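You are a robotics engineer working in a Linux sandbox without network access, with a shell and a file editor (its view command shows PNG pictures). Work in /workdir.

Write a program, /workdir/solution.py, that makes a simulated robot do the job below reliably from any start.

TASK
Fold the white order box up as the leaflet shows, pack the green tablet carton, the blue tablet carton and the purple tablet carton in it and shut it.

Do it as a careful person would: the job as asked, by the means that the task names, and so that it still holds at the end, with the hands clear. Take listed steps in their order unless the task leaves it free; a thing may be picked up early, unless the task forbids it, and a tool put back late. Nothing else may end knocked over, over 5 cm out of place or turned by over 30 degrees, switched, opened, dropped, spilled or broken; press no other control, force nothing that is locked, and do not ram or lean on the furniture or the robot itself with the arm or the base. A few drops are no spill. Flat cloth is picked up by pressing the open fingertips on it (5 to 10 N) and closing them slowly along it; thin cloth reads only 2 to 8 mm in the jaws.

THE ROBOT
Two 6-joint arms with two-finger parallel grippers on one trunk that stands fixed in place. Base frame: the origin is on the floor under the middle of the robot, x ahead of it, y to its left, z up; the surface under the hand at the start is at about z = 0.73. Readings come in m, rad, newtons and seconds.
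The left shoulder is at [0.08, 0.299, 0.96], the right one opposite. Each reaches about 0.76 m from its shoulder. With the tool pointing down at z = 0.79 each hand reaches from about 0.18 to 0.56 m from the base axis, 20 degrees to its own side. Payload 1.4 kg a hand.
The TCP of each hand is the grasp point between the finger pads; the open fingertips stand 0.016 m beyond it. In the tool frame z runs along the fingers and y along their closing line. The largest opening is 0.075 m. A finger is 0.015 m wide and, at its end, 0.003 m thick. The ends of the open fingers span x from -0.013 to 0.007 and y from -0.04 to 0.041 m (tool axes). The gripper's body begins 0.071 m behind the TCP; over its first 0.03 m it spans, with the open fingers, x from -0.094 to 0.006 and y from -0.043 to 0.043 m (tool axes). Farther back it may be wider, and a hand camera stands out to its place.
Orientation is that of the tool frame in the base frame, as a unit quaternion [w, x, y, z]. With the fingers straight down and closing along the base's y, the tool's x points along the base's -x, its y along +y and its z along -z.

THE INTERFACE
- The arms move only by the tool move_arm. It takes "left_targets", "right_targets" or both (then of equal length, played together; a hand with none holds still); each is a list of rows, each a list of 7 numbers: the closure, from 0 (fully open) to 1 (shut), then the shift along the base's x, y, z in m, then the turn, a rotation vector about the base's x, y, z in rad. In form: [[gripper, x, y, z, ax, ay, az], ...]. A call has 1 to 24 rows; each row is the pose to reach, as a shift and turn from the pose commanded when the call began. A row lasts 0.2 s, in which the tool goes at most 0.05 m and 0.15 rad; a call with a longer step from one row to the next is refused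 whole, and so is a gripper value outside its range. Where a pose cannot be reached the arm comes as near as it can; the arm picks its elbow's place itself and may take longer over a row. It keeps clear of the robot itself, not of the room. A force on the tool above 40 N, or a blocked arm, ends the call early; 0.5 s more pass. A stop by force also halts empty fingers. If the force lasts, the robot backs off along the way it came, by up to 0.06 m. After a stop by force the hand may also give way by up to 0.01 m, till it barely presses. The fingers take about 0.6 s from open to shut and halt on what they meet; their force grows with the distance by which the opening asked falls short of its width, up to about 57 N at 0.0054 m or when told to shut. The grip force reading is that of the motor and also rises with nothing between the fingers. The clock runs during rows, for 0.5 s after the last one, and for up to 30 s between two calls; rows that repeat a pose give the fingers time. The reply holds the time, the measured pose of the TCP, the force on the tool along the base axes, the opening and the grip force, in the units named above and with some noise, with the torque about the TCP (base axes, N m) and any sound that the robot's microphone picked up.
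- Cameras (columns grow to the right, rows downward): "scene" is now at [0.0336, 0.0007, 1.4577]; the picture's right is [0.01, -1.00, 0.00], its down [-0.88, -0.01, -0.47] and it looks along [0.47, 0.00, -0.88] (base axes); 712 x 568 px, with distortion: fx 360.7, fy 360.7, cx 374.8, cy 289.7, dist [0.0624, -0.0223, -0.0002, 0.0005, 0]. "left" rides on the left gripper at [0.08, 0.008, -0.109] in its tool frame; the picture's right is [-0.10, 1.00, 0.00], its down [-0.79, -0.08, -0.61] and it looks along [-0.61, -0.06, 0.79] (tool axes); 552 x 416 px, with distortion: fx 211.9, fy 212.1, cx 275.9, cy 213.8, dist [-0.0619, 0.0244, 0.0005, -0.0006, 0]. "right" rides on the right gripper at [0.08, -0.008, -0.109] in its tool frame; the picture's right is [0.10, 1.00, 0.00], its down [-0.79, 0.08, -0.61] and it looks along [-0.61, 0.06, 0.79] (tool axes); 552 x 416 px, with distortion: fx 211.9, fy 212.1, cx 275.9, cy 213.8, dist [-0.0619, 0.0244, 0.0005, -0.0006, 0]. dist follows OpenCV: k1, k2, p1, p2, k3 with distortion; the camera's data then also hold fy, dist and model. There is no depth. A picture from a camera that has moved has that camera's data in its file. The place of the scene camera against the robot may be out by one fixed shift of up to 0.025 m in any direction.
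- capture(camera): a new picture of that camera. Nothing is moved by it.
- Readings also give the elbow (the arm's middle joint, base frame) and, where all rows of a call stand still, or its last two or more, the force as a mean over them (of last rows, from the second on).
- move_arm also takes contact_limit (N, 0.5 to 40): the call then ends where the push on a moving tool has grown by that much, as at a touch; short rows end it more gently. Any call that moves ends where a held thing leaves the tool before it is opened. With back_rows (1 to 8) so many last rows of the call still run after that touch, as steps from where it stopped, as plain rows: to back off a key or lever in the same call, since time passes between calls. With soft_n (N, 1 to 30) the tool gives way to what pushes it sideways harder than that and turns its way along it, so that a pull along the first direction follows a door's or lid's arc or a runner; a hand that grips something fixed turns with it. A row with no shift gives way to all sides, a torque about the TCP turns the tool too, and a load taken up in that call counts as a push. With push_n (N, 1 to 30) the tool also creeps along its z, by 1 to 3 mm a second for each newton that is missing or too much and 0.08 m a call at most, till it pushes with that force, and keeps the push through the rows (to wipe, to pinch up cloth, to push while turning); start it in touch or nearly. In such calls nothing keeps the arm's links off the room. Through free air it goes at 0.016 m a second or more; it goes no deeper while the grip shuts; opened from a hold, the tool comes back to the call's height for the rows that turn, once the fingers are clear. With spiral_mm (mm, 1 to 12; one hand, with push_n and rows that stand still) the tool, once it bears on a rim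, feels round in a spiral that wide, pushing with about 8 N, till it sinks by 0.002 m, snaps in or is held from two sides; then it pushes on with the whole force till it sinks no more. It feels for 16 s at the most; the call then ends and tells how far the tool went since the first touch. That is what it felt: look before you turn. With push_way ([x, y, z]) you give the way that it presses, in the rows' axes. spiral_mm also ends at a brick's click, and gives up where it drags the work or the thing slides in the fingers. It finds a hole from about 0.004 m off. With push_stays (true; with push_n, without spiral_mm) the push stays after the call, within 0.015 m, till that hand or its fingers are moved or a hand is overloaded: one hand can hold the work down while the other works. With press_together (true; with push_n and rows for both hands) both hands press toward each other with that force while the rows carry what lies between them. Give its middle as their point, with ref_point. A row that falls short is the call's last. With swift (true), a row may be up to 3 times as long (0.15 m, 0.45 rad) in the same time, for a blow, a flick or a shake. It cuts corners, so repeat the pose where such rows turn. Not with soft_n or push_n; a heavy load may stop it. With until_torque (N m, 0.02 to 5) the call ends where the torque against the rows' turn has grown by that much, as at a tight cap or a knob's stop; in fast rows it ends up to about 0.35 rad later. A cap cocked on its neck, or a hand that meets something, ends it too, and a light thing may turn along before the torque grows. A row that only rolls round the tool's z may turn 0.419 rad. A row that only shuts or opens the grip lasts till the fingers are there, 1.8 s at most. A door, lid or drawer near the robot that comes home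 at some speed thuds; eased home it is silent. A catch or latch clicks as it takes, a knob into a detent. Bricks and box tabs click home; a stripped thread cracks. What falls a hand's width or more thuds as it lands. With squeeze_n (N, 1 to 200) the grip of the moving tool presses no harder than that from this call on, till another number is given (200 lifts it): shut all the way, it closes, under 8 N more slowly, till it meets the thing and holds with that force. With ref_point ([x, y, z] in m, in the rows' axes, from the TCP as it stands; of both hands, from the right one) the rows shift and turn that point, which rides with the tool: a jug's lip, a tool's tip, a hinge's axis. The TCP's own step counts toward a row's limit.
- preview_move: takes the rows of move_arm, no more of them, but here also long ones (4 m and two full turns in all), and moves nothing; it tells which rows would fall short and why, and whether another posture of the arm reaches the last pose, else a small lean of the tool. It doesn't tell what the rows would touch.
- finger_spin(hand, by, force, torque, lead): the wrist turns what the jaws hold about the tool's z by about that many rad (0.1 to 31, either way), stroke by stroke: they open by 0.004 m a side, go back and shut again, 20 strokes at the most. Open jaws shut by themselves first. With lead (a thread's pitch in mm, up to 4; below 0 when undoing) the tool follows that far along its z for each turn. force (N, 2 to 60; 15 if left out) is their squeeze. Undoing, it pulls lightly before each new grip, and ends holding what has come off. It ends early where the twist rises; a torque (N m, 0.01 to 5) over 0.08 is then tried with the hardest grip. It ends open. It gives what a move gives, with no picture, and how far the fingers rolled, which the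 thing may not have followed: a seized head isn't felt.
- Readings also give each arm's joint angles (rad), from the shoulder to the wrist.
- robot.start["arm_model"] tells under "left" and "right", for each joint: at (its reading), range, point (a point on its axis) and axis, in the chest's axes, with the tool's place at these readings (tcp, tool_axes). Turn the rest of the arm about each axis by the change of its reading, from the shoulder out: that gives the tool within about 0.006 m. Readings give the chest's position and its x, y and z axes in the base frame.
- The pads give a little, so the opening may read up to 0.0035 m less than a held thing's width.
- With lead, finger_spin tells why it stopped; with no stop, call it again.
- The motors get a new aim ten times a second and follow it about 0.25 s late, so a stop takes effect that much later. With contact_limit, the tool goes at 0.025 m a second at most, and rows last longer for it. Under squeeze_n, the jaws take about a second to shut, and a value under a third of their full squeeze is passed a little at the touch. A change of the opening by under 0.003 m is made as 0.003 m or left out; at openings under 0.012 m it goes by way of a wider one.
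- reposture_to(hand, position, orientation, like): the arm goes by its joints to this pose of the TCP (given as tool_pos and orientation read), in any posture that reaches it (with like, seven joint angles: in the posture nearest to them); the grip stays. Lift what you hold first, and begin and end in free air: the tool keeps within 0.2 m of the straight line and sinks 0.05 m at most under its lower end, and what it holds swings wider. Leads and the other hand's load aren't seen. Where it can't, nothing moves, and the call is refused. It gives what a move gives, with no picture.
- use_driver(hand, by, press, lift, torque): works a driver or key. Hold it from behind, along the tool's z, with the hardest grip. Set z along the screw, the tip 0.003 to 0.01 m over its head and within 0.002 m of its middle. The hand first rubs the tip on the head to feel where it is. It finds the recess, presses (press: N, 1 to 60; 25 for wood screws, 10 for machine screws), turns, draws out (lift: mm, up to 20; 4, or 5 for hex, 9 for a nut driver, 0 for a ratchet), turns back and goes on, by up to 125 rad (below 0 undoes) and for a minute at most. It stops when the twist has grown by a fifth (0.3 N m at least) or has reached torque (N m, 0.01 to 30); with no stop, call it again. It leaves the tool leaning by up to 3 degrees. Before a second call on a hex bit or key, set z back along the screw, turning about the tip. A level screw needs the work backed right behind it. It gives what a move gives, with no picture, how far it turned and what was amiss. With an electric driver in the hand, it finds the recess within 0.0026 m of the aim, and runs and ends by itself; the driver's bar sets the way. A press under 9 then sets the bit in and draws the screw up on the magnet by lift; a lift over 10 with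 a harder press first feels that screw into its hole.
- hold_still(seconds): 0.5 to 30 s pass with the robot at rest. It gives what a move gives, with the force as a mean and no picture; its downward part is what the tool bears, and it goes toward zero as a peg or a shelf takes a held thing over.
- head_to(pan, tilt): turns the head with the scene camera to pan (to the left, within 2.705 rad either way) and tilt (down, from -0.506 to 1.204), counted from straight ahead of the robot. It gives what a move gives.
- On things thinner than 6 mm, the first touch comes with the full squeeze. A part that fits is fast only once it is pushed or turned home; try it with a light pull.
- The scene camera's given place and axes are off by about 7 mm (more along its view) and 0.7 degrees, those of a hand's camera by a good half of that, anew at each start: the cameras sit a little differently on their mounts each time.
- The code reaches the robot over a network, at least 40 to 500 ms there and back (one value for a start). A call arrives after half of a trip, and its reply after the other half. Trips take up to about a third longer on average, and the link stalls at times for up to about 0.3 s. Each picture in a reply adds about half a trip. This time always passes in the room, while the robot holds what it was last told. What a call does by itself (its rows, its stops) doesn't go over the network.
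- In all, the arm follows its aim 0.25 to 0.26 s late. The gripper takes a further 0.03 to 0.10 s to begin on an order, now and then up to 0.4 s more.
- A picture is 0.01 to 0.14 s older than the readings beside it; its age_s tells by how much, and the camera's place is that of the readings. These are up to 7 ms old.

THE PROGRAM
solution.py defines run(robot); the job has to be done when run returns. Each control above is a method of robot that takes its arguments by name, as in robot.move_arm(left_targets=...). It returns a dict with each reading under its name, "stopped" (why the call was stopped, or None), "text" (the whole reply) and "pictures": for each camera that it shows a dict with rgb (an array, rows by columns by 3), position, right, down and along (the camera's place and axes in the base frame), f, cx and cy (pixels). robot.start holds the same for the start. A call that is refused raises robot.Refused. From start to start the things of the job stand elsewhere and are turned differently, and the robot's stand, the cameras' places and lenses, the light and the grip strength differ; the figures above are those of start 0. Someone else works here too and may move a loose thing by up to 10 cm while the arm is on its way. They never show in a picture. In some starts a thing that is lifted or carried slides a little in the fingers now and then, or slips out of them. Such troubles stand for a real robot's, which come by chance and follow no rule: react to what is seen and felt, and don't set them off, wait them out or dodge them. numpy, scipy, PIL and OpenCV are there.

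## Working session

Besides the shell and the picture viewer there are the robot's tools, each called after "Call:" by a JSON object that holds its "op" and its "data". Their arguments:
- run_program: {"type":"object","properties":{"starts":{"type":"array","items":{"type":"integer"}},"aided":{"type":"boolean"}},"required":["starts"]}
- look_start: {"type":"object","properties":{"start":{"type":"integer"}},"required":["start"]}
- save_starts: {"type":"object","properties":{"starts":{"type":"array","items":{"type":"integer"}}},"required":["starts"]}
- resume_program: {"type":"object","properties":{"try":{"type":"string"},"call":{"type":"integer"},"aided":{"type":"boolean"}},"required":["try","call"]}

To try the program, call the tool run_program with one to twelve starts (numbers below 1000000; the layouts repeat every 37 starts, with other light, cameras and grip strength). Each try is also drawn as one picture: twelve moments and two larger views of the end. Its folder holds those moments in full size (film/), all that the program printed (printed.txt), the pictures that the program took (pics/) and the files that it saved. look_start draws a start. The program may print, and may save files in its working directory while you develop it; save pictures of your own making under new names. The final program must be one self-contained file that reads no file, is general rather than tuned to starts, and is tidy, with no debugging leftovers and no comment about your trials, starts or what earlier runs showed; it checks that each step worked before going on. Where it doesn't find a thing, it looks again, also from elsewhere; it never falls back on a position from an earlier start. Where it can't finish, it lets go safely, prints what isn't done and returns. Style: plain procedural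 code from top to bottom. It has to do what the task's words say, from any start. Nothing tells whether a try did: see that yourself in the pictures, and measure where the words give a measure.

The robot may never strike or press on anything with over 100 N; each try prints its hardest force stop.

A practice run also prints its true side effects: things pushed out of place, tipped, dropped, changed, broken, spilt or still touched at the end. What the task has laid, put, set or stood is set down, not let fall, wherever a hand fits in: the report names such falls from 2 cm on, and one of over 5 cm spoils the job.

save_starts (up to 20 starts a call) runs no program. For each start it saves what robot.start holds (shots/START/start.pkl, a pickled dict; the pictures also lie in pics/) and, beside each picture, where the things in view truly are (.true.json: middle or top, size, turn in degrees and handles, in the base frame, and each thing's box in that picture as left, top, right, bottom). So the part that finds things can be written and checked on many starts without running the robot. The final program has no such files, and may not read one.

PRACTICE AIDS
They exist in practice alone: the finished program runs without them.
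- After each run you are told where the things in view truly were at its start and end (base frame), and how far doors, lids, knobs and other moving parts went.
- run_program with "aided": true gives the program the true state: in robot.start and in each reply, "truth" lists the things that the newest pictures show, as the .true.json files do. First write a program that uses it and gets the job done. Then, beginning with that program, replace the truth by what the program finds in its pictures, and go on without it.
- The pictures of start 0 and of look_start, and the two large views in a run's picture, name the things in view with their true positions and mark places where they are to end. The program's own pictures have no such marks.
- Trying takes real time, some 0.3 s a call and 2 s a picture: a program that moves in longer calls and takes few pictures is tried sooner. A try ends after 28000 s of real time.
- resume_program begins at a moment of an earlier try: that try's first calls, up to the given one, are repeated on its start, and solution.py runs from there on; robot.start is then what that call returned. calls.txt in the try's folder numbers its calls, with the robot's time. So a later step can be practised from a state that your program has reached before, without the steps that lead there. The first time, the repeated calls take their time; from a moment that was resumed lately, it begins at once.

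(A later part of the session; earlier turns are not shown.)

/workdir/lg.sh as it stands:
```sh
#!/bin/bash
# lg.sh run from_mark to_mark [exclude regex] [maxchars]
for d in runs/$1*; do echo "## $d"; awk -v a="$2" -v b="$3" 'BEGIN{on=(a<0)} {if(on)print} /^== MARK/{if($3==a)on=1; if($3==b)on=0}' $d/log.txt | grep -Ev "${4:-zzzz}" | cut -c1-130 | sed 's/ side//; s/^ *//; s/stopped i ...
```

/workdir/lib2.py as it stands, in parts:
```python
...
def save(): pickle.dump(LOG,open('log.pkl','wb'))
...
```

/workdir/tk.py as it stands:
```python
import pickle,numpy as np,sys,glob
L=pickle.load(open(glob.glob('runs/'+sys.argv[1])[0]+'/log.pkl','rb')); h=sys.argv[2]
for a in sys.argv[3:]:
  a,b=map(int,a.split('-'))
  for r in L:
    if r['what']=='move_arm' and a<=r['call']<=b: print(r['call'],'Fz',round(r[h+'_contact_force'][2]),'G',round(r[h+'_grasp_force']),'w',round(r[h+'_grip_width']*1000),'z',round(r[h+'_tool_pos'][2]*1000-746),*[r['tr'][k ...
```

```bash
cd /workdir; for s in 4 13 7 10 12; do grep -E "held|MARK [124]|!!|Error" runs/065_start$s/log.txt | cut -c1-100| sed 's/stopped in row.*force on the tool/FORCE/' | tr -s ' ' | tr '\n' '|'; echo; ./lg.sh 065_start$s 4 5 "look|way|plan|grip|leg|^ *[0-5] \[|MARK" 900; done
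```

```text
== MARK 1 call 65 t 124 [ 0.36 0.01 -92.7 ] | held Ls=144 26 0| held Rs=146 25 1|== MARK 2 call 152 t 271 [ 0.35 -0.07 -93.93] Rs87 Ls85 Rfe-11 Lfe-7 Rbe-11 Lbe-7| !! 212 slide_box ["right hand out of reach, approached as far as the arm can: row 1 (row 1: the |== MARK 4 call 290 t 478 [ 0.36 -0.1 -310.12] Rs87 Ls86 Rfe87 Lfe88 Rbe88 Lbe88 wt53 iw2| !! 383 tuck_front ['heard: click, click']|
## runs/065_start4
6 [-1 3] 85/72/4 S87/86 E89/89|7 [2 4] 85/88/7 S88/88 E89/92|8 [3 1] 84/95/10 S90/90 E89/90|9 [1 1] 86/91/32 S90/90 E89/90|pinched 19 88/98/60 S90/90 E90/90|level 17 89/97/53 S90/90 E90/90|squeezed 16.2 18 90/82/81 S89/89 E90/90|left 0 51/55/42 S87/86 E88/88|6 [2 6] 70/60/43 S87/86 E89/89|7 [2 4] 71/65/49 S87/87 E89/87|8 [2 2] 73/68/53 S90/90 E88/88|9 [0 0] 78/60/68 S90/90 E89/89|pinched 17 88/66/101 S90/90 E90/90|level 11 88/78/78 S88/88 E89/89|squeezed 8.4 11 90/70/110 S88/88 E90/90|30 8.7 9 0 90/71/110|22 9.0 9 0 90/74/107|!! 383 tuck_front [heard: click, click]|16 9.1 8 2 90/80/100|left 2 89/80/99 S88/88 E90/90|
== MARK 1 call 105 t 197 [ 0.38 0.03 170.57] | held Ls=141 24 0| held Rs=146 25 1|== MARK 2 call 204 t 368 [ 0.36 0.14 192.63] Rs87 Ls83 Rfe-11 Lfe-2 Rbe-11 Lbe-2| !! 231 fold_ear FORCE passed its limit at 40 N (the|== MARK 4 call 353 t 593 [ 0.37 0.11 121.33] Rs87 Ls84 Rfe88 Lfe82 Rbe89 Lbe92 wt51 iw3| !! 415 tuck_front ['heard: click, click']|
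## runs/065_start13
6 [-2 -0] 87/63/5 S87/81 E89/95|7 [1 4] 89/85/8 S89/88 E91/96|8 [1 3] 89/97/10 S90/90 E90/91|9 [1 -0] 89/98/16 S90/90 E90/90|pinched 17 88/98/59 S90/90 E90/90|level 16 88/97/56 S90/90 E90/90|squeezed 8.4 17 90/69/111 S88/88 E90/90|30 8.7 14 0 90/69/111|22 9.0 14 0 90/70/110|16 9.0 13 0 90/78/102|!! 415 tuck_front [heard: click, click]|12 9.3 11 2 90/81/100|left 2 89/81/98 S89/88 E90/90|
== MARK 1 call 126 t 233 [ 0.4 -0.06 -87.7 ] | held Rs=142 22 1| held Ls=143 26 0|== MARK 2 call 220 t 392 [ 0.37 -0.13 -87.96] Rs83 Ls85 Rfe-4 Lfe-5 Rbe-4 Lbe-5|== MARK 4 call 346 t 587 [ 0.36 -0.14 49.66] Rs84 Ls85 Rfe86 Lfe88 Rbe90 Lbe88 wt52 iw3| !! 410 tuck_front ['heard: click, click']| !! 411 tuck_front FORCE passed its limit at 40 N (|Error keep_trying:1189 < work_through:1203 < <lambda>:1984 < run:1995 Stuck("the front didn't stay f|
## runs/065_start7
6 [-1 2] 82/75/5 S84/85 E88/88|7 [-1 3] 86/88/8 S88/88 E92/92|8 [1 2] 83/94/13 S90/90 E89/89|9 [1 9] 88/97/40 S90/90 E89/89|pinched 20 88/98/60 S90/90 E90/90|level 12 91/85/74 S89/89 E90/90|squeezed 8.3 11 90/68/112 S89/89 E90/90|30 8.6 7 0 90/68/112|22 8.6 7 0 90/69/111|16 9.0 7 0 90/72/109|!! 410 tuck_front [heard: click, click]|12 9.0 6 2 90/80/100|!! 411 tuck_front 2 (right hand): FORCE|Error keep_trying:1189 < work_through:1203 < <lambda>:1984 < run:1995 Stuck("the front didnt stay folded")|END 999.6 Rs89 Ls89 Rfe90 Lfe90 Rbe90 Lbe87 fw89 wt80 iw99|
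== MARK 1 call 79 t 150 [ 0.47 -0.09 96.1 ] | held Ls=146 25 0| held Rs=146 24 2|== MARK 2 call 175 t 310 [ 0.42 -0.12 111.27] Rs86 Ls86 Rfe-10 Lfe-10 Rbe-10 Lbe-10|== MARK 4 call 305 t 523 [ 0.38 -0.11 2.7 ] Rs87 Ls86 Rfe85 Lfe88 Rbe79 Lbe85 wt52 iw2| !! 371 tuck_front ['heard: click, click']| !! 372 tuck_front FORCE passed its limit at 40 N (|Error keep_trying:1189 < work_through:1203 < <lambda>:1984 < run:1995 Stuck("the front didn't stay f|
## runs/065_start10
6 [-3 2] 89/68/4 S86/87 E93/91|7 [3 3] 87/88/7 S88/88 E90/89|8 [3 1] 86/96/10 S90/90 E89/89|9 [0 3] 88/98/27 S90/90 E90/90|pinched 19 88/98/59 S90/90 E90/90|level 16 89/98/55 S90/90 E90/90|squeezed 8.5 16 90/70/110 S88/88 E90/90|30 8.8 15 0 90/71/109|22 8.8 14 0 90/77/104|!! 371 tuck_front [heard: click, click]|16 9.2 13 2 90/81/100|!! 372 tuck_front 2 (right hand): FORCE|Error keep_trying:1189 < work_through:1203 < <lambda>:1984 < run:1995 Stuck("the front didnt stay folded")|END 953.4 Rs88 Ls89 Rfe90 Lfe90 Rbe79 Lbe85 fw89 wt81 iw98|
== MARK 1 call 79 t 162 [ 0.39 0.05 -115.18] | held Ls=142 25 1| held Rs=147 24 1|== MARK 2 call 157 t 306 [ 0.39 0.05 -115.15] Rs88 Ls84 Rfe-13 Lfe-5 Rbe-13 Lbe-5|== MARK 4 call 294 t 538 [ 0.37 0.09 -226.89] Rs88 Ls84 Rfe89 Lfe80 Rbe86 Lbe90 wt48 iw3| !! 354 tuck_front ['heard: click, click']|
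## runs/065_start12
6 [-2 0] 88/62/5 S88/81 E89/98|7 [0 4] 89/84/8 S88/88 E90/94|8 [2 4] 87/98/12 S90/90 E89/90|9 [0 -1] 87/98/17 S90/90 E89/90|pinched 18 88/98/58 S90/90 E90/90|level 11 88/98/58 S90/90 E90/90|squeezed 8.3 11 90/71/109 S90/88 E90/90|30 8.7 8 0 90/71/109|22 8.8 8 0 90/74/106|!! 354 tuck_front [heard: click, click]|16 9.2 7 2 90/81/100|left 2 89/80/98 S90/88 E90/90|
```

```bash
cd /workdir; grep -A14 "411 tuck_front" runs/065_start7/log.txt | cut -c1-150; python3 tk.py 065_start7 right 406-412; python3 tk.py 065_start10 right 368-373;  sed -n 75,391p c2.py
```

```text
   !! 411 tuck_front stopped in row 2 (right hand): the force on the tool passed its limit at 40 N (the reading []
      way ('left', -1) 0.26
  look 417 l q0.55 [-4. -5. -1.] fw30/89 wt45/80 iw13/99
  look 421 r q0.00 [-4. -5. -1.] 
  look 425 s q0.77 [-7. -4. -1.] 
      way ('left', -1) 0.26
  look 429 l q0.76 [-7. -3. -1.] 
  look 433 r q0.00 [-7. -3. -1.] 
  look 437 s q0.79 [-7. -4. -1.] 
      way ('left', -1) 0.24
  look 441 l q0.77 [-7. -4. -1.] 
  look 445 r q0.00 [-7. -4. -1.] 
  look 449 s q0.80 [-7. -4. -1.] 
      way ('left', -1) 0.2
  look 453 l q0.75 [-7. -3. -1.] 
407 Fz 20 G 32 w 9 z 8 90 68 112 S 89 89 E 90 90
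408 Fz 20 G 25 w 9 z 8 90 69 111 S 89 89 E 90 90
409 Fz 18 G 19 w 9 z 8 90 72 109 S 89 89 E 90 90
410 Fz 20 G 13 w 9 z 7 90 80 100 S 89 89 E 90 90
411 Fz 4 G 0 w 39 z 4 89 80 99 S 89 89 E 90 90
412 Fz 1 G 0 w 22 z 4 89 80 99 S 89 89 E 90 90
369 Fz 23 G 30 w 9 z 14 90 71 109 S 88 88 E 90 90
370 Fz 22 G 24 w 9 z 14 90 77 104 S 88 88 E 90 90
371 Fz 21 G 18 w 9 z 13 90 81 100 S 88 88 E 90 90
372 Fz 2 G 0 w 32 z 3 89 81 98 S 88 88 E 90 90
373 Fz 2 G 0 w 26 z 3 89 81 98 S 88 88 E 90 90
    """For each panel, the turn and the shift that take the flat blank to where it is."""
    R, t = [about(UP, box[2])], [np.array([box[0], box[1], TABLE + CARD / 2])]
    for fold, (parent, crease, (x, y), _) in zip(box[3:], list(PANELS.values())[1:]):
        j, crease = NAMES.index(parent), np.array([*crease, 0]) / 1000
        K = np.array([[0, 0, -x], [0, 0, -y], [x, y, 0]])
        F = np.eye(3) + sind(fold) * K + (1 - cosd(fold)) * K @ K
        R.append(R[j] @ F)
        t.append(t[j] + R[j] @ (crease - F @ crease))
    return np.array(R), np.array(t)


def panel_corners(box):
    return [np.c_[np.array(panel[3]) / 1000, np.zeros(len(panel[3]))] @ R.T + t
            for panel, R, t in zip(PANELS.values(), *panel_frames(box))]


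def cut_edge_points():
    """Points along all cut edges of the blank: panel number, x, y and the outward direction."""
    points = []
    for k, panel in enumerate(PANELS.values()):
        others = [np.float32(PANELS[name][3]) for name in NAMES if name != NAMES[k]]
        for outline in [panel[3]] + (SLOTS if k == 0 else []):
            for a, b in zip(np.array(outline, float), np.roll(outline, -1, 0)):
                length = np.linalg.norm(b - a)
                out = (b - a)[::-1] * [1, -1] / length
                count = int(length / 4 + 0.5)
                for p in a + np.outer((np.arange(count) + 0.5) / count, b - a):
                    if all(cv2.pointPolygonTest(o, tuple(p + 0.7 * out), False) <= 0 for o in others):
                        points.append((k, *p / 1000, *out))
    return np.array(points)


EDGE = cut_edge_points()
OWNER = EDGE[:, 0].astype(int)


def inside(outline, p):
    a = np.array(outline) / 1000
    b = np.roll(a, -1, 0)
    x, y = p[:, :1], p[:, 1:2]
    crossing = a[:, 0] + (y - a[:, 1]) * (b[:, 0] - a[:, 0]) / (b[:, 1] - a[:, 1] + 1e-12)
    return (((a[:, 1] > y) != (b[:, 1] > y)) & (x < crossing)).sum(1) % 2 == 1


def ray_hits(eye, points, R, t):
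    """For each panel, where the rays from the eye to the points meet it: 1 at the point, inf if missed."""
    hits = np.full((len(R), len(points)), np.inf)
    for k, panel in enumerate(PANELS.values()):
        start, way = (eye - t[k]) @ R[k], (points - eye) @ R[k]
        share = (np.sign(start[2]) * CARD / 2 - start[2]) / (way[:, 2] + 1e-12)
        p = start + share[:, None] * way
        met = (share > 0) & inside(panel[3], p)
        if k == 0:
            met &= ~inside(SLOTS[0], p) & ~inside(SLOTS[1], p)
        hits[k, met] = share[met]
    return hits


# ---------------------------------------------------------------- pictures

def project(view, points):
    d = (points - view.at) @ view.R
    x, y = np.moveaxis(d[..., :2] / np.maximum(d[..., 2:], 1e-3), -1, 0)
    k1, k2, p1, p2, k3 = view.dist
    r = np.minimum(x * x + y * y, 3)
    s = 1 + r * (k1 + r * (k2 + r * k3))
    uv = np.stack([x * s + 2 * p1 * x * y + p2 * (r + 2 * x * x), y * s + p1 * (r + 2 * y * y) + 2 * p2 * x * y], -1)
    return uv * view.focal + view.middle


def sample(image, uv):
    flat = np.clip(uv.reshape(-1, uv.shape[-2], 2), -9999, 9999).astype(np.float32)
    return cv2.remap(image, flat[..., 0], flat[..., 1], cv2.INTER_LINEAR).reshape(uv.shape[:-1] + image.shape[2:])


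def nudged(view, nudge):
    R = turn(nudge[3:])
    return changed(view, at=view.pivot + nudge[:3] + R @ (view.at - view.pivot), R=R @ view.R, pivot=view.pivot + nudge[:3])


def develop(picture):
    """A picture as brightness, warmth of colour and a mask of what the dark robot doesn't hide."""
    u, _, v = np.linalg.svd(np.array([picture['right'], picture['down'], picture['along']], float).T)
    rgb = cv2.GaussianBlur(picture['rgb'].astype(np.float32), (0, 0), 0.7) + 6
    light = np.log(rgb.mean(2))
    dark = cv2.morphologyEx(np.uint8(light < np.percentile(light, 90) - 0.95), cv2.MORPH_OPEN, np.ones((5, 5)))
    at = np.array(picture['position'], float)
    return SimpleNamespace(at=at, pivot=at, R=u @ v, dist=picture['dist'], focal=np.array([picture['f'], picture['fy']]),
                           middle=np.array([picture['cx'], picture['cy']]), rgb=rgb, light=light,
                           warm=np.log(rgb[..., 0] / rgb[..., 2]), seen=1 - np.float32(cv2.dilate(dark, np.ones((7, 7)))))


# The outline of a fingertip as its hand's camera sees it: a point (mm; y from the pad outward)
# and a direction out of the finger, in tool axes.
FINGERTIP = np.array([(x, 0.3, z, 0, -1, 0) for x, z in ((4, 16), (1, 16), (-2, 16), (-4.5, 16), (-7.5, 14), (-10, 11.5))]
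                     + [(7, y, z, 0, 1, 0.3) for y, z in ((2.8, 13), (3.4, 10), (4.1, 6), (4.8, 2), (5.6, -3), (6.6, -8))]
                     + [(6.6, 1.7, 15.4, 0.8, 0, 0.6)] * 3) / 1000
MOUNT_SHIFTS = np.stack(np.meshgrid(*[np.arange(-9, 9.1, 0.6) / 1000] * 3), -1).reshape(-1, 3)


def mount_shift(hand, view, p, R):
    """Where the camera truly sits on the hand (read at p, R), from where its pictures show the open fingertips."""
    if opening(hand) > OPEN - 0.5 and S.mount_looks[hand] < 8:
        tips = np.vstack([(FINGERTIP + [0, OPEN / 2000, 0, 0, 0, 0]) * [1, s, 1, 1, s, 1] for s in (1, -1)])
        outside, within = (sample(view.light, project(view, (tips[:, :3] + s * tips[:, 3:] - MOUNT_SHIFTS[:, None]) @ R.T + p))
                           for s in (0.9, -0.9))
        S.mount_score[hand] += np.clip(outside - within, -1, 1).sum(1)
        S.mount_looks[hand] += 1
    score = S.mount_score[hand] / max(S.mount_looks[hand], 1) - dot(MOUNT_SHIFTS, MOUNT_SHIFTS) / 0.015 ** 2
    weight = np.exp((score - score.max()) * 2)
    return weight @ MOUNT_SHIFTS / weight.sum()


def picture(camera):
    """A new picture, placed as well as is known, and how the filter's state moves that camera."""
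    wait()
    view = develop(S.robot.capture(camera=camera)['pictures'][camera])
    link = np.zeros((23, len(S.mean)))
    link[:17, BOX] = np.eye(17)
    if camera == 'scene':
        link[17:, SCENE] = np.eye(6)
        return changed(nudged(view, S.mean[SCENE]), link=link, camera=camera)
    p, R = read_pose(camera)
    mount_at, mount_R = S.mount.setdefault(camera, ((view.at - p) @ R, R.T @ view.R))
    R = view.R @ mount_R.T
    p = view.at - R @ mount_at
    mount_at = mount_at + mount_shift(camera, view, p, R)
    expect(slice(ARM[camera].start + 6, ARM[camera].stop), 0, np.radians([0.15, 0.15, 0.2, 0.35, 0.35, 0.3]))
    p, R, J = pose_for(camera, joints_for(camera, p, R) + joint_error(camera))
    link[17:, ARM[camera]] = np.hstack([J, J])
    return changed(view, at=p + R @ mount_at, pivot=p, R=R @ mount_R, link=link, camera=camera)


def visible(view, points):
    d = (points - view.at) @ view.R
    return (np.hypot(d[..., 0], d[..., 1]) < 1.7 * d[..., 2]) & (sample(view.seen, project(view, points)) > 0.99)


def ground_grid(centre, reach, step):
    x, y = np.meshgrid(*[c + np.arange(-round(reach / step), round(reach / step) + 1) * step for c in centre[:2]], indexing='ij')
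    return np.stack([x, y, np.full_like(x, TABLE)], -1)


def add_whiteness(view, box):
    """Rate each pixel from 0 (as warm as the table, or dark) to 1 (as neutral as the card)."""
    ground = ground_grid(box, 0.26, 0.008).reshape(-1, 3)
    ground = ground[visible(view, ground) & (np.hypot(*(ground[:, :2] - box[:2]).T) < 0.26)]
    if len(ground) < 50:
        view.white = 0 * view.light
        return
    warm, light = (sample(image, project(view, ground)) for image in (view.warm, view.light))
    bright = light > np.percentile(light, 90) - 0.5
    table = np.percentile(warm[bright], 93)
    for _ in range(3):
        table = np.median(warm[bright & (warm > table - 0.09)])
    card = bright & (warm < table - 0.13) & (warm > table - 0.42)
    card = np.median(warm[card]) if card.sum() > 20 else table - 0.25
    lit = np.clip((view.light - np.percentile(light, 80) + 1.1) / 0.5, 0, 1)
    view.white = np.float32(np.clip((table - view.warm) / (table - card), 0, 1) * lit)
    view.levels = table, card


def edge_places(box, face):
    R, t = panel_frames(box)
    return np.einsum('nij,nj->ni', R[OWNER], np.c_[EDGE[:, 1:3], face * CARD / 2]) + t[OWNER]


def contour(view, box):
    """The cut edges as the view would show them: pixel, direction across and how much each counts."""
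    R, t = panel_frames(box)
    face = np.sign(dot(view.at - t, R[:, :, 2]))[OWNER]
    points = edge_places(box, face)
    normal = R[OWNER, :, 2]
    out = np.einsum('nij,nj->ni', R[OWNER, :, :2], EDGE[:, 3:])
    uv = project(view, points)
    along = project(view, points + 0.001 * np.cross(normal, out)) - uv
    size = np.linalg.norm(along, axis=1)
    across = along[:, ::-1] * [1, -1] / (size[:, None] + 1e-9)
    spread = dot(project(view, points + 0.001 * out) - uv, across)
    across *= np.sign(spread)[:, None]
    beside = points + out * (0.0015 / np.maximum(abs(spread), 0.3))[:, None]
    hits = ray_hits(view.at, np.vstack([points, beside]), R, t)
    hits[np.tile(OWNER, 2), np.arange(2 * len(points))] = np.inf
    before, behind = hits.min(0).reshape(2, -1)
    cut_shows = dot(project(view, points - (face * CARD)[:, None] * normal) - uv, across) > 0.8
    weight = ((before > 0.985) & visible(view, points)) * np.minimum(size * 4, 3) / 3
    return SimpleNamespace(uv=uv, across=across, face=face, weight=weight, plain=np.isinf(behind) | cut_shows)


def edge_strength(view, edges, reach, span):
    """How much the picture looks like each edge at each offset across it."""
    offsets = np.arange(-reach - span, reach + span + 0.01, 0.5)
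    lines = edges.uv[:, None] + offsets[:, None] * edges.across[:, None]
    m = int(2 * span)
    kernel = np.r_[np.ones(m), 0, -np.ones(m)][None] / m
    white, light = (cv2.filter2D(sample(image, lines), -1, kernel)[:, m:-m] for image in (view.white, view.light))
    clear = cv2.erode(np.float32(sample(view.seen, lines) > 0.99), np.ones((1, 2 * m + 1)))[:, m:-m]
    shade = np.where(edges.plain, 0.5, 1)[:, None] * np.minimum(abs(light) * 4, 0.6)
    return offsets[m:-m], np.maximum(white, shade) * clear


def agreement(view, box, reach=1):
    """For each edge point, its weight and how well the picture bears it out."""
    edges = contour(view, box)
    return edges.weight, np.minimum(edge_strength(view, edges, reach, 1.5)[1].max(1), 0.5) * 2


def fit(view, guess, prior, reaches):
    """Pull the box and the camera (17 + 6 numbers) from the guess onto the edges in the picture."""
    start = np.r_[S.mean[BOX], np.zeros(6)]
    state = np.r_[guess, np.zeros(23 - len(guess))]
    probes = np.r_[1e-4, 1e-4, np.full(15, 0.05), np.full(3, 1e-4), np.full(3, 5e-4)]
    for reach in reaches:
        edges = contour(nudged(view, state[17:]), state[BOX])
        offsets, strength = edge_strength(view, edges, reach, max(1.5, reach // 5))
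        J = np.stack([dot(project(nudged(view, s[17:]), edge_places(s[BOX], edges.face)) - edges.uv, edges.across)
                      for s in state + np.diag(probes)], 1) / probes
        change = np.zeros(23)
        for width in np.maximum(reach * np.array([0.7, 0.5, 0.35, 0.25]), 0.8):
            vote = np.maximum(strength - 0.12, 0) ** 2 * np.exp(-0.5 * ((offsets - (J @ change)[:, None]) / width) ** 2)
            total = vote.sum(1)
            weighted = J.T * edges.weight * total / (total + 0.15) / (width ** 2 + 1) / 3
            information = weighted @ J
            pull = np.linalg.solve(np.eye(23) + information @ prior,
                                   weighted @ (vote @ offsets / (total + 1e-9) + J @ (state - start)))
            change = start + prior @ pull - state
        state = state + change
    weight, match = agreement(nudged(view, state[17:]), state[BOX])
    return SimpleNamespace(state=state, pull=pull, information=information, quality=weight @ match / (weight.sum() + 10),
                           score=weight @ (match - 0.4))


def search(view, reach, turns):
    """The pose near the expected one at which the box's outline best covers the white in the picture."""
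    step, box = 0.004, S.mean[BOX]
    ground = ground_grid(box, reach + 0.28, step)
    white = np.float32((2 * sample(view.white, project(view, ground)) - 1) * visible(view, ground))
    best = (-np.inf, box)
    for degrees in turns:
        turned = box + degrees * np.eye(17)[2]
        shape = np.zeros((141, 141), np.uint8)
        for corners in panel_corners(turned):
            shadow = view.at + (corners - view.at) * (view.at[2] - TABLE) / np.maximum(view.at[2] - corners[:, 2:], 0.02)
            cv2.fillPoly(shape, [np.int32(((shadow[:, 1::-1] - box[1::-1]) / step + 70) * 16)], 1, shift=4)
        rim = np.ones((7, 7))
        pattern = 2.0 * shape - cv2.dilate(shape, rim) - 0.7 * cv2.erode(shape, rim)
        scores = cv2.matchTemplate(white, np.float32(pattern), cv2.TM_CCORR)
        shift = np.array(np.unravel_index(scores.argmax(), scores.shape)) - (len(scores) - 1) / 2
        if scores.max() > best[0]:
            best = (scores.max(), turned + np.r_[shift * step, np.zeros(15)])
    return best[1]


def scan(view, box, direction, values):
    """The box with the fold (a direction in its state) set to the value that the picture bears out best."""
    base = box - direction * (box @ (direction > 0))
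    scores = []
    for value in values:
        weight, match = agreement(view, base + direction * value, 2)
        scores.append(weight @ (match - 0.4))
    return base + direction * values[np.argmax(scores)]


def believe(view, result):
    """Take a fit into the filter; gives the view with its camera put right."""
    spread = S.cov @ view.link.T
    S.mean = S.mean + spread @ result.pull
    S.cov = S.cov - spread @ np.linalg.solve(np.eye(23) + result.information @ view.link @ spread, result.information) @ spread.T
    S.cov = (S.cov + S.cov.T) / 2
    if view.camera != 'scene':
        p, R = pose(view.camera)
        S.aim[view.camera] = changed(S.aim[view.camera], p=p, R=R)
    return nudged(view, result.state[17:])


def fold_direction(name):
    direction = np.zeros(17)
    if name == 'hem':
        direction[[FOLD['wall top'], FOLD['inner wall']]] = 0.6, 0.4
    else:
        direction[FOLD[name]] = 1
    return direction


def locate(view, reach=0.12, turns=range(-40, 41, 4)):
    """The best fit of the box to a picture: near where it is expected, or else within the reach and the turns."""
    add_whiteness(view, S.mean[BOX])
    prior = view.link @ S.cov @ view.link.T
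    result = max((fit(view, guess, prior, (12, 8, 4, 3, 2)) for guess in (S.mean[BOX], search(view, 0.03, range(-12, 13, 3)))),
                 key=lambda r: r.score)
    elsewhere = search(view, reach, turns)
    if apart(elsewhere, result.state) > 0.015:
        wide = np.diag(np.r_[0.1, 0.1, 30, np.zeros(20)]) ** 2
        moved = fit(view, elsewhere, prior + wide, (12, 8, 4, 3, 2))
        if moved.quality > 0.5 and moved.score > 1.15 * result.score + 5:
            loosen(0.1, 30)
            return moved
    return result


def look(view, unsure=None, **where):
    """Update the box from a picture; `unsure` names folds with the range in which each may lie.

    Gives the view, or None if the box isn't seen within reach of where it was expected.
    """
    loosen(0.0005, 0.2)
    S.cov[3:17, 3:17] += np.diag(S.mean[3:17] > 3) * 0.7 ** 2
    result = locate(view, **where)
    for name, (low, high) in (unsure or {}).items():
        direction = fold_direction(name)
        box = scan(nudged(view, result.state[17:]), result.state[BOX], direction, np.arange(low, high + 1, 3))
        for index in np.flatnonzero(direction):
            expect(index, box[index], 10)
        result = fit(view, np.r_[box, result.state[17:]], view.link @ S.cov @ view.link.T, (6, 4, 3, 2))
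    S.quality = result.quality  #dev
    return believe(view, result) if result.quality > 0.5 else None
```

```bash
cd /workdir; ls runs/065_start7/pics | tail -n +1 | awk 'NR>60 && NR<90' | tr '\n' ' '; grep -B12 "pinched" runs/065_start7/log.txt | head -3;  grep -h "look" runs/065_start*/log.txt | grep -E "q0\.[0-6]" | grep -v "q0.00" | cut -c1-80 | head -20; grep -E "look 3[4-9]" runs/065_start7/log.txt
```

```text
275_right.json 275_right.png 288_right.json 288_right.png 291_right.json 291_right.png 300_right.json 300_right.png 304_right.json 304_right.png 317_right.json 317_right.png 320_right.json 320_right.png 333_right.json 333_right.png 336_right.json 336_right.png 343_right.json 343_right.png 346_right.json 346_right.png 357_right.json 357_right.png 366_right.json 366_right.png 379_right.json 379_right.png 382_right.json       2 [-4.  2.] 67/39/-1 S84/85 E86/88
  look 378 r q0.78 [-11.  -2.  -1.] fw30/31 wt45/53 iw13/2
      0 [-0. -2.] 31/53/2 S84/85 E86/88
  look 295 r q0.67 [ 4.  7. -1.] wt24/52 iw21/3
  look 326 r q0.69 [3. 1. 0.] wt33/52 iw22/2
  look 379 l q0.59 [2. 1. 0.] fw34/89 wt33/81 iw22/98
  look 357 l q0.64 [-6. -1.  0.] 
  look 417 l q0.55 [-4. -5. -1.] fw30/89 wt45/80 iw13/99
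  look 465 l q0.61 [-5. -4. -1.] 
  look 472 l q0.58 [-2. -6.  1.] 
  look 542 l q0.68 [-4. -3. -1.] 
  look 346 r q0.82 [-12.  -2.  -0.] wt42/52 iw16/3
  look 350 r q0.86 [-11.  -2.  -0.] wt42/52 iw16/3
  look 357 r q0.83 [-7. -3.  0.] wt42/52 iw16/3
  look 363 l q0.84 [-7. -2. -0.] wt44/52 iw14/3
  look 368 r q0.84 [-9. -2.  0.] wt45/52 iw13/3
  look 378 r q0.78 [-11.  -2.  -1.] fw30/31 wt45/53 iw13/2
```

```bash
cd /workdir; rm -f pics/v1.png; python3 -c "
from PIL import Image; import glob
f=sorted(glob.glob('runs/065_start7/pics/*.png')); f=[x for x in f if any(k in x for k in('377_r','378_r','379_r','420_r','421_r','422_r','417_l','418_l'))][:3]; print(f)
im=Image.new('RGB',(552*len(f),416))
for i,x in enumerate(f): im.paste(Image.open(x),(552*i,0))
im.save('pics/v1.png')"; ls runs/065_start7/pics/*.png | sed 's/.*\///' | awk '$1>"375" && $1<"450"' | tr '\n' ' '
```

```text
['runs/065_start7/pics/379_right.png']
379_right.png 382_right.png 389_right.png 394_right.png 401_right.png 408_left.png 413_right.png 423_right.png 
```

```bash
cd /workdir; rm -f pics/v1.png; python3 -c "
from PIL import Image; import glob
f=sorted(glob.glob('runs/065_start7/pics/*.png')); f=[x for x in f if 423<=int(x.split('/')[-1][:3])<475][:3]; print(f)
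im=Image.new('RGB',(552*len(f),416))
for i,x in enumerate(f): im.paste(Image.open(x),(552*i,0))
im.save('pics/v1.png')"
```

```text
['runs/065_start7/pics/423_right.png', 'runs/065_start7/pics/464_left.png', 'runs/065_start7/pics/468_right.png']
```

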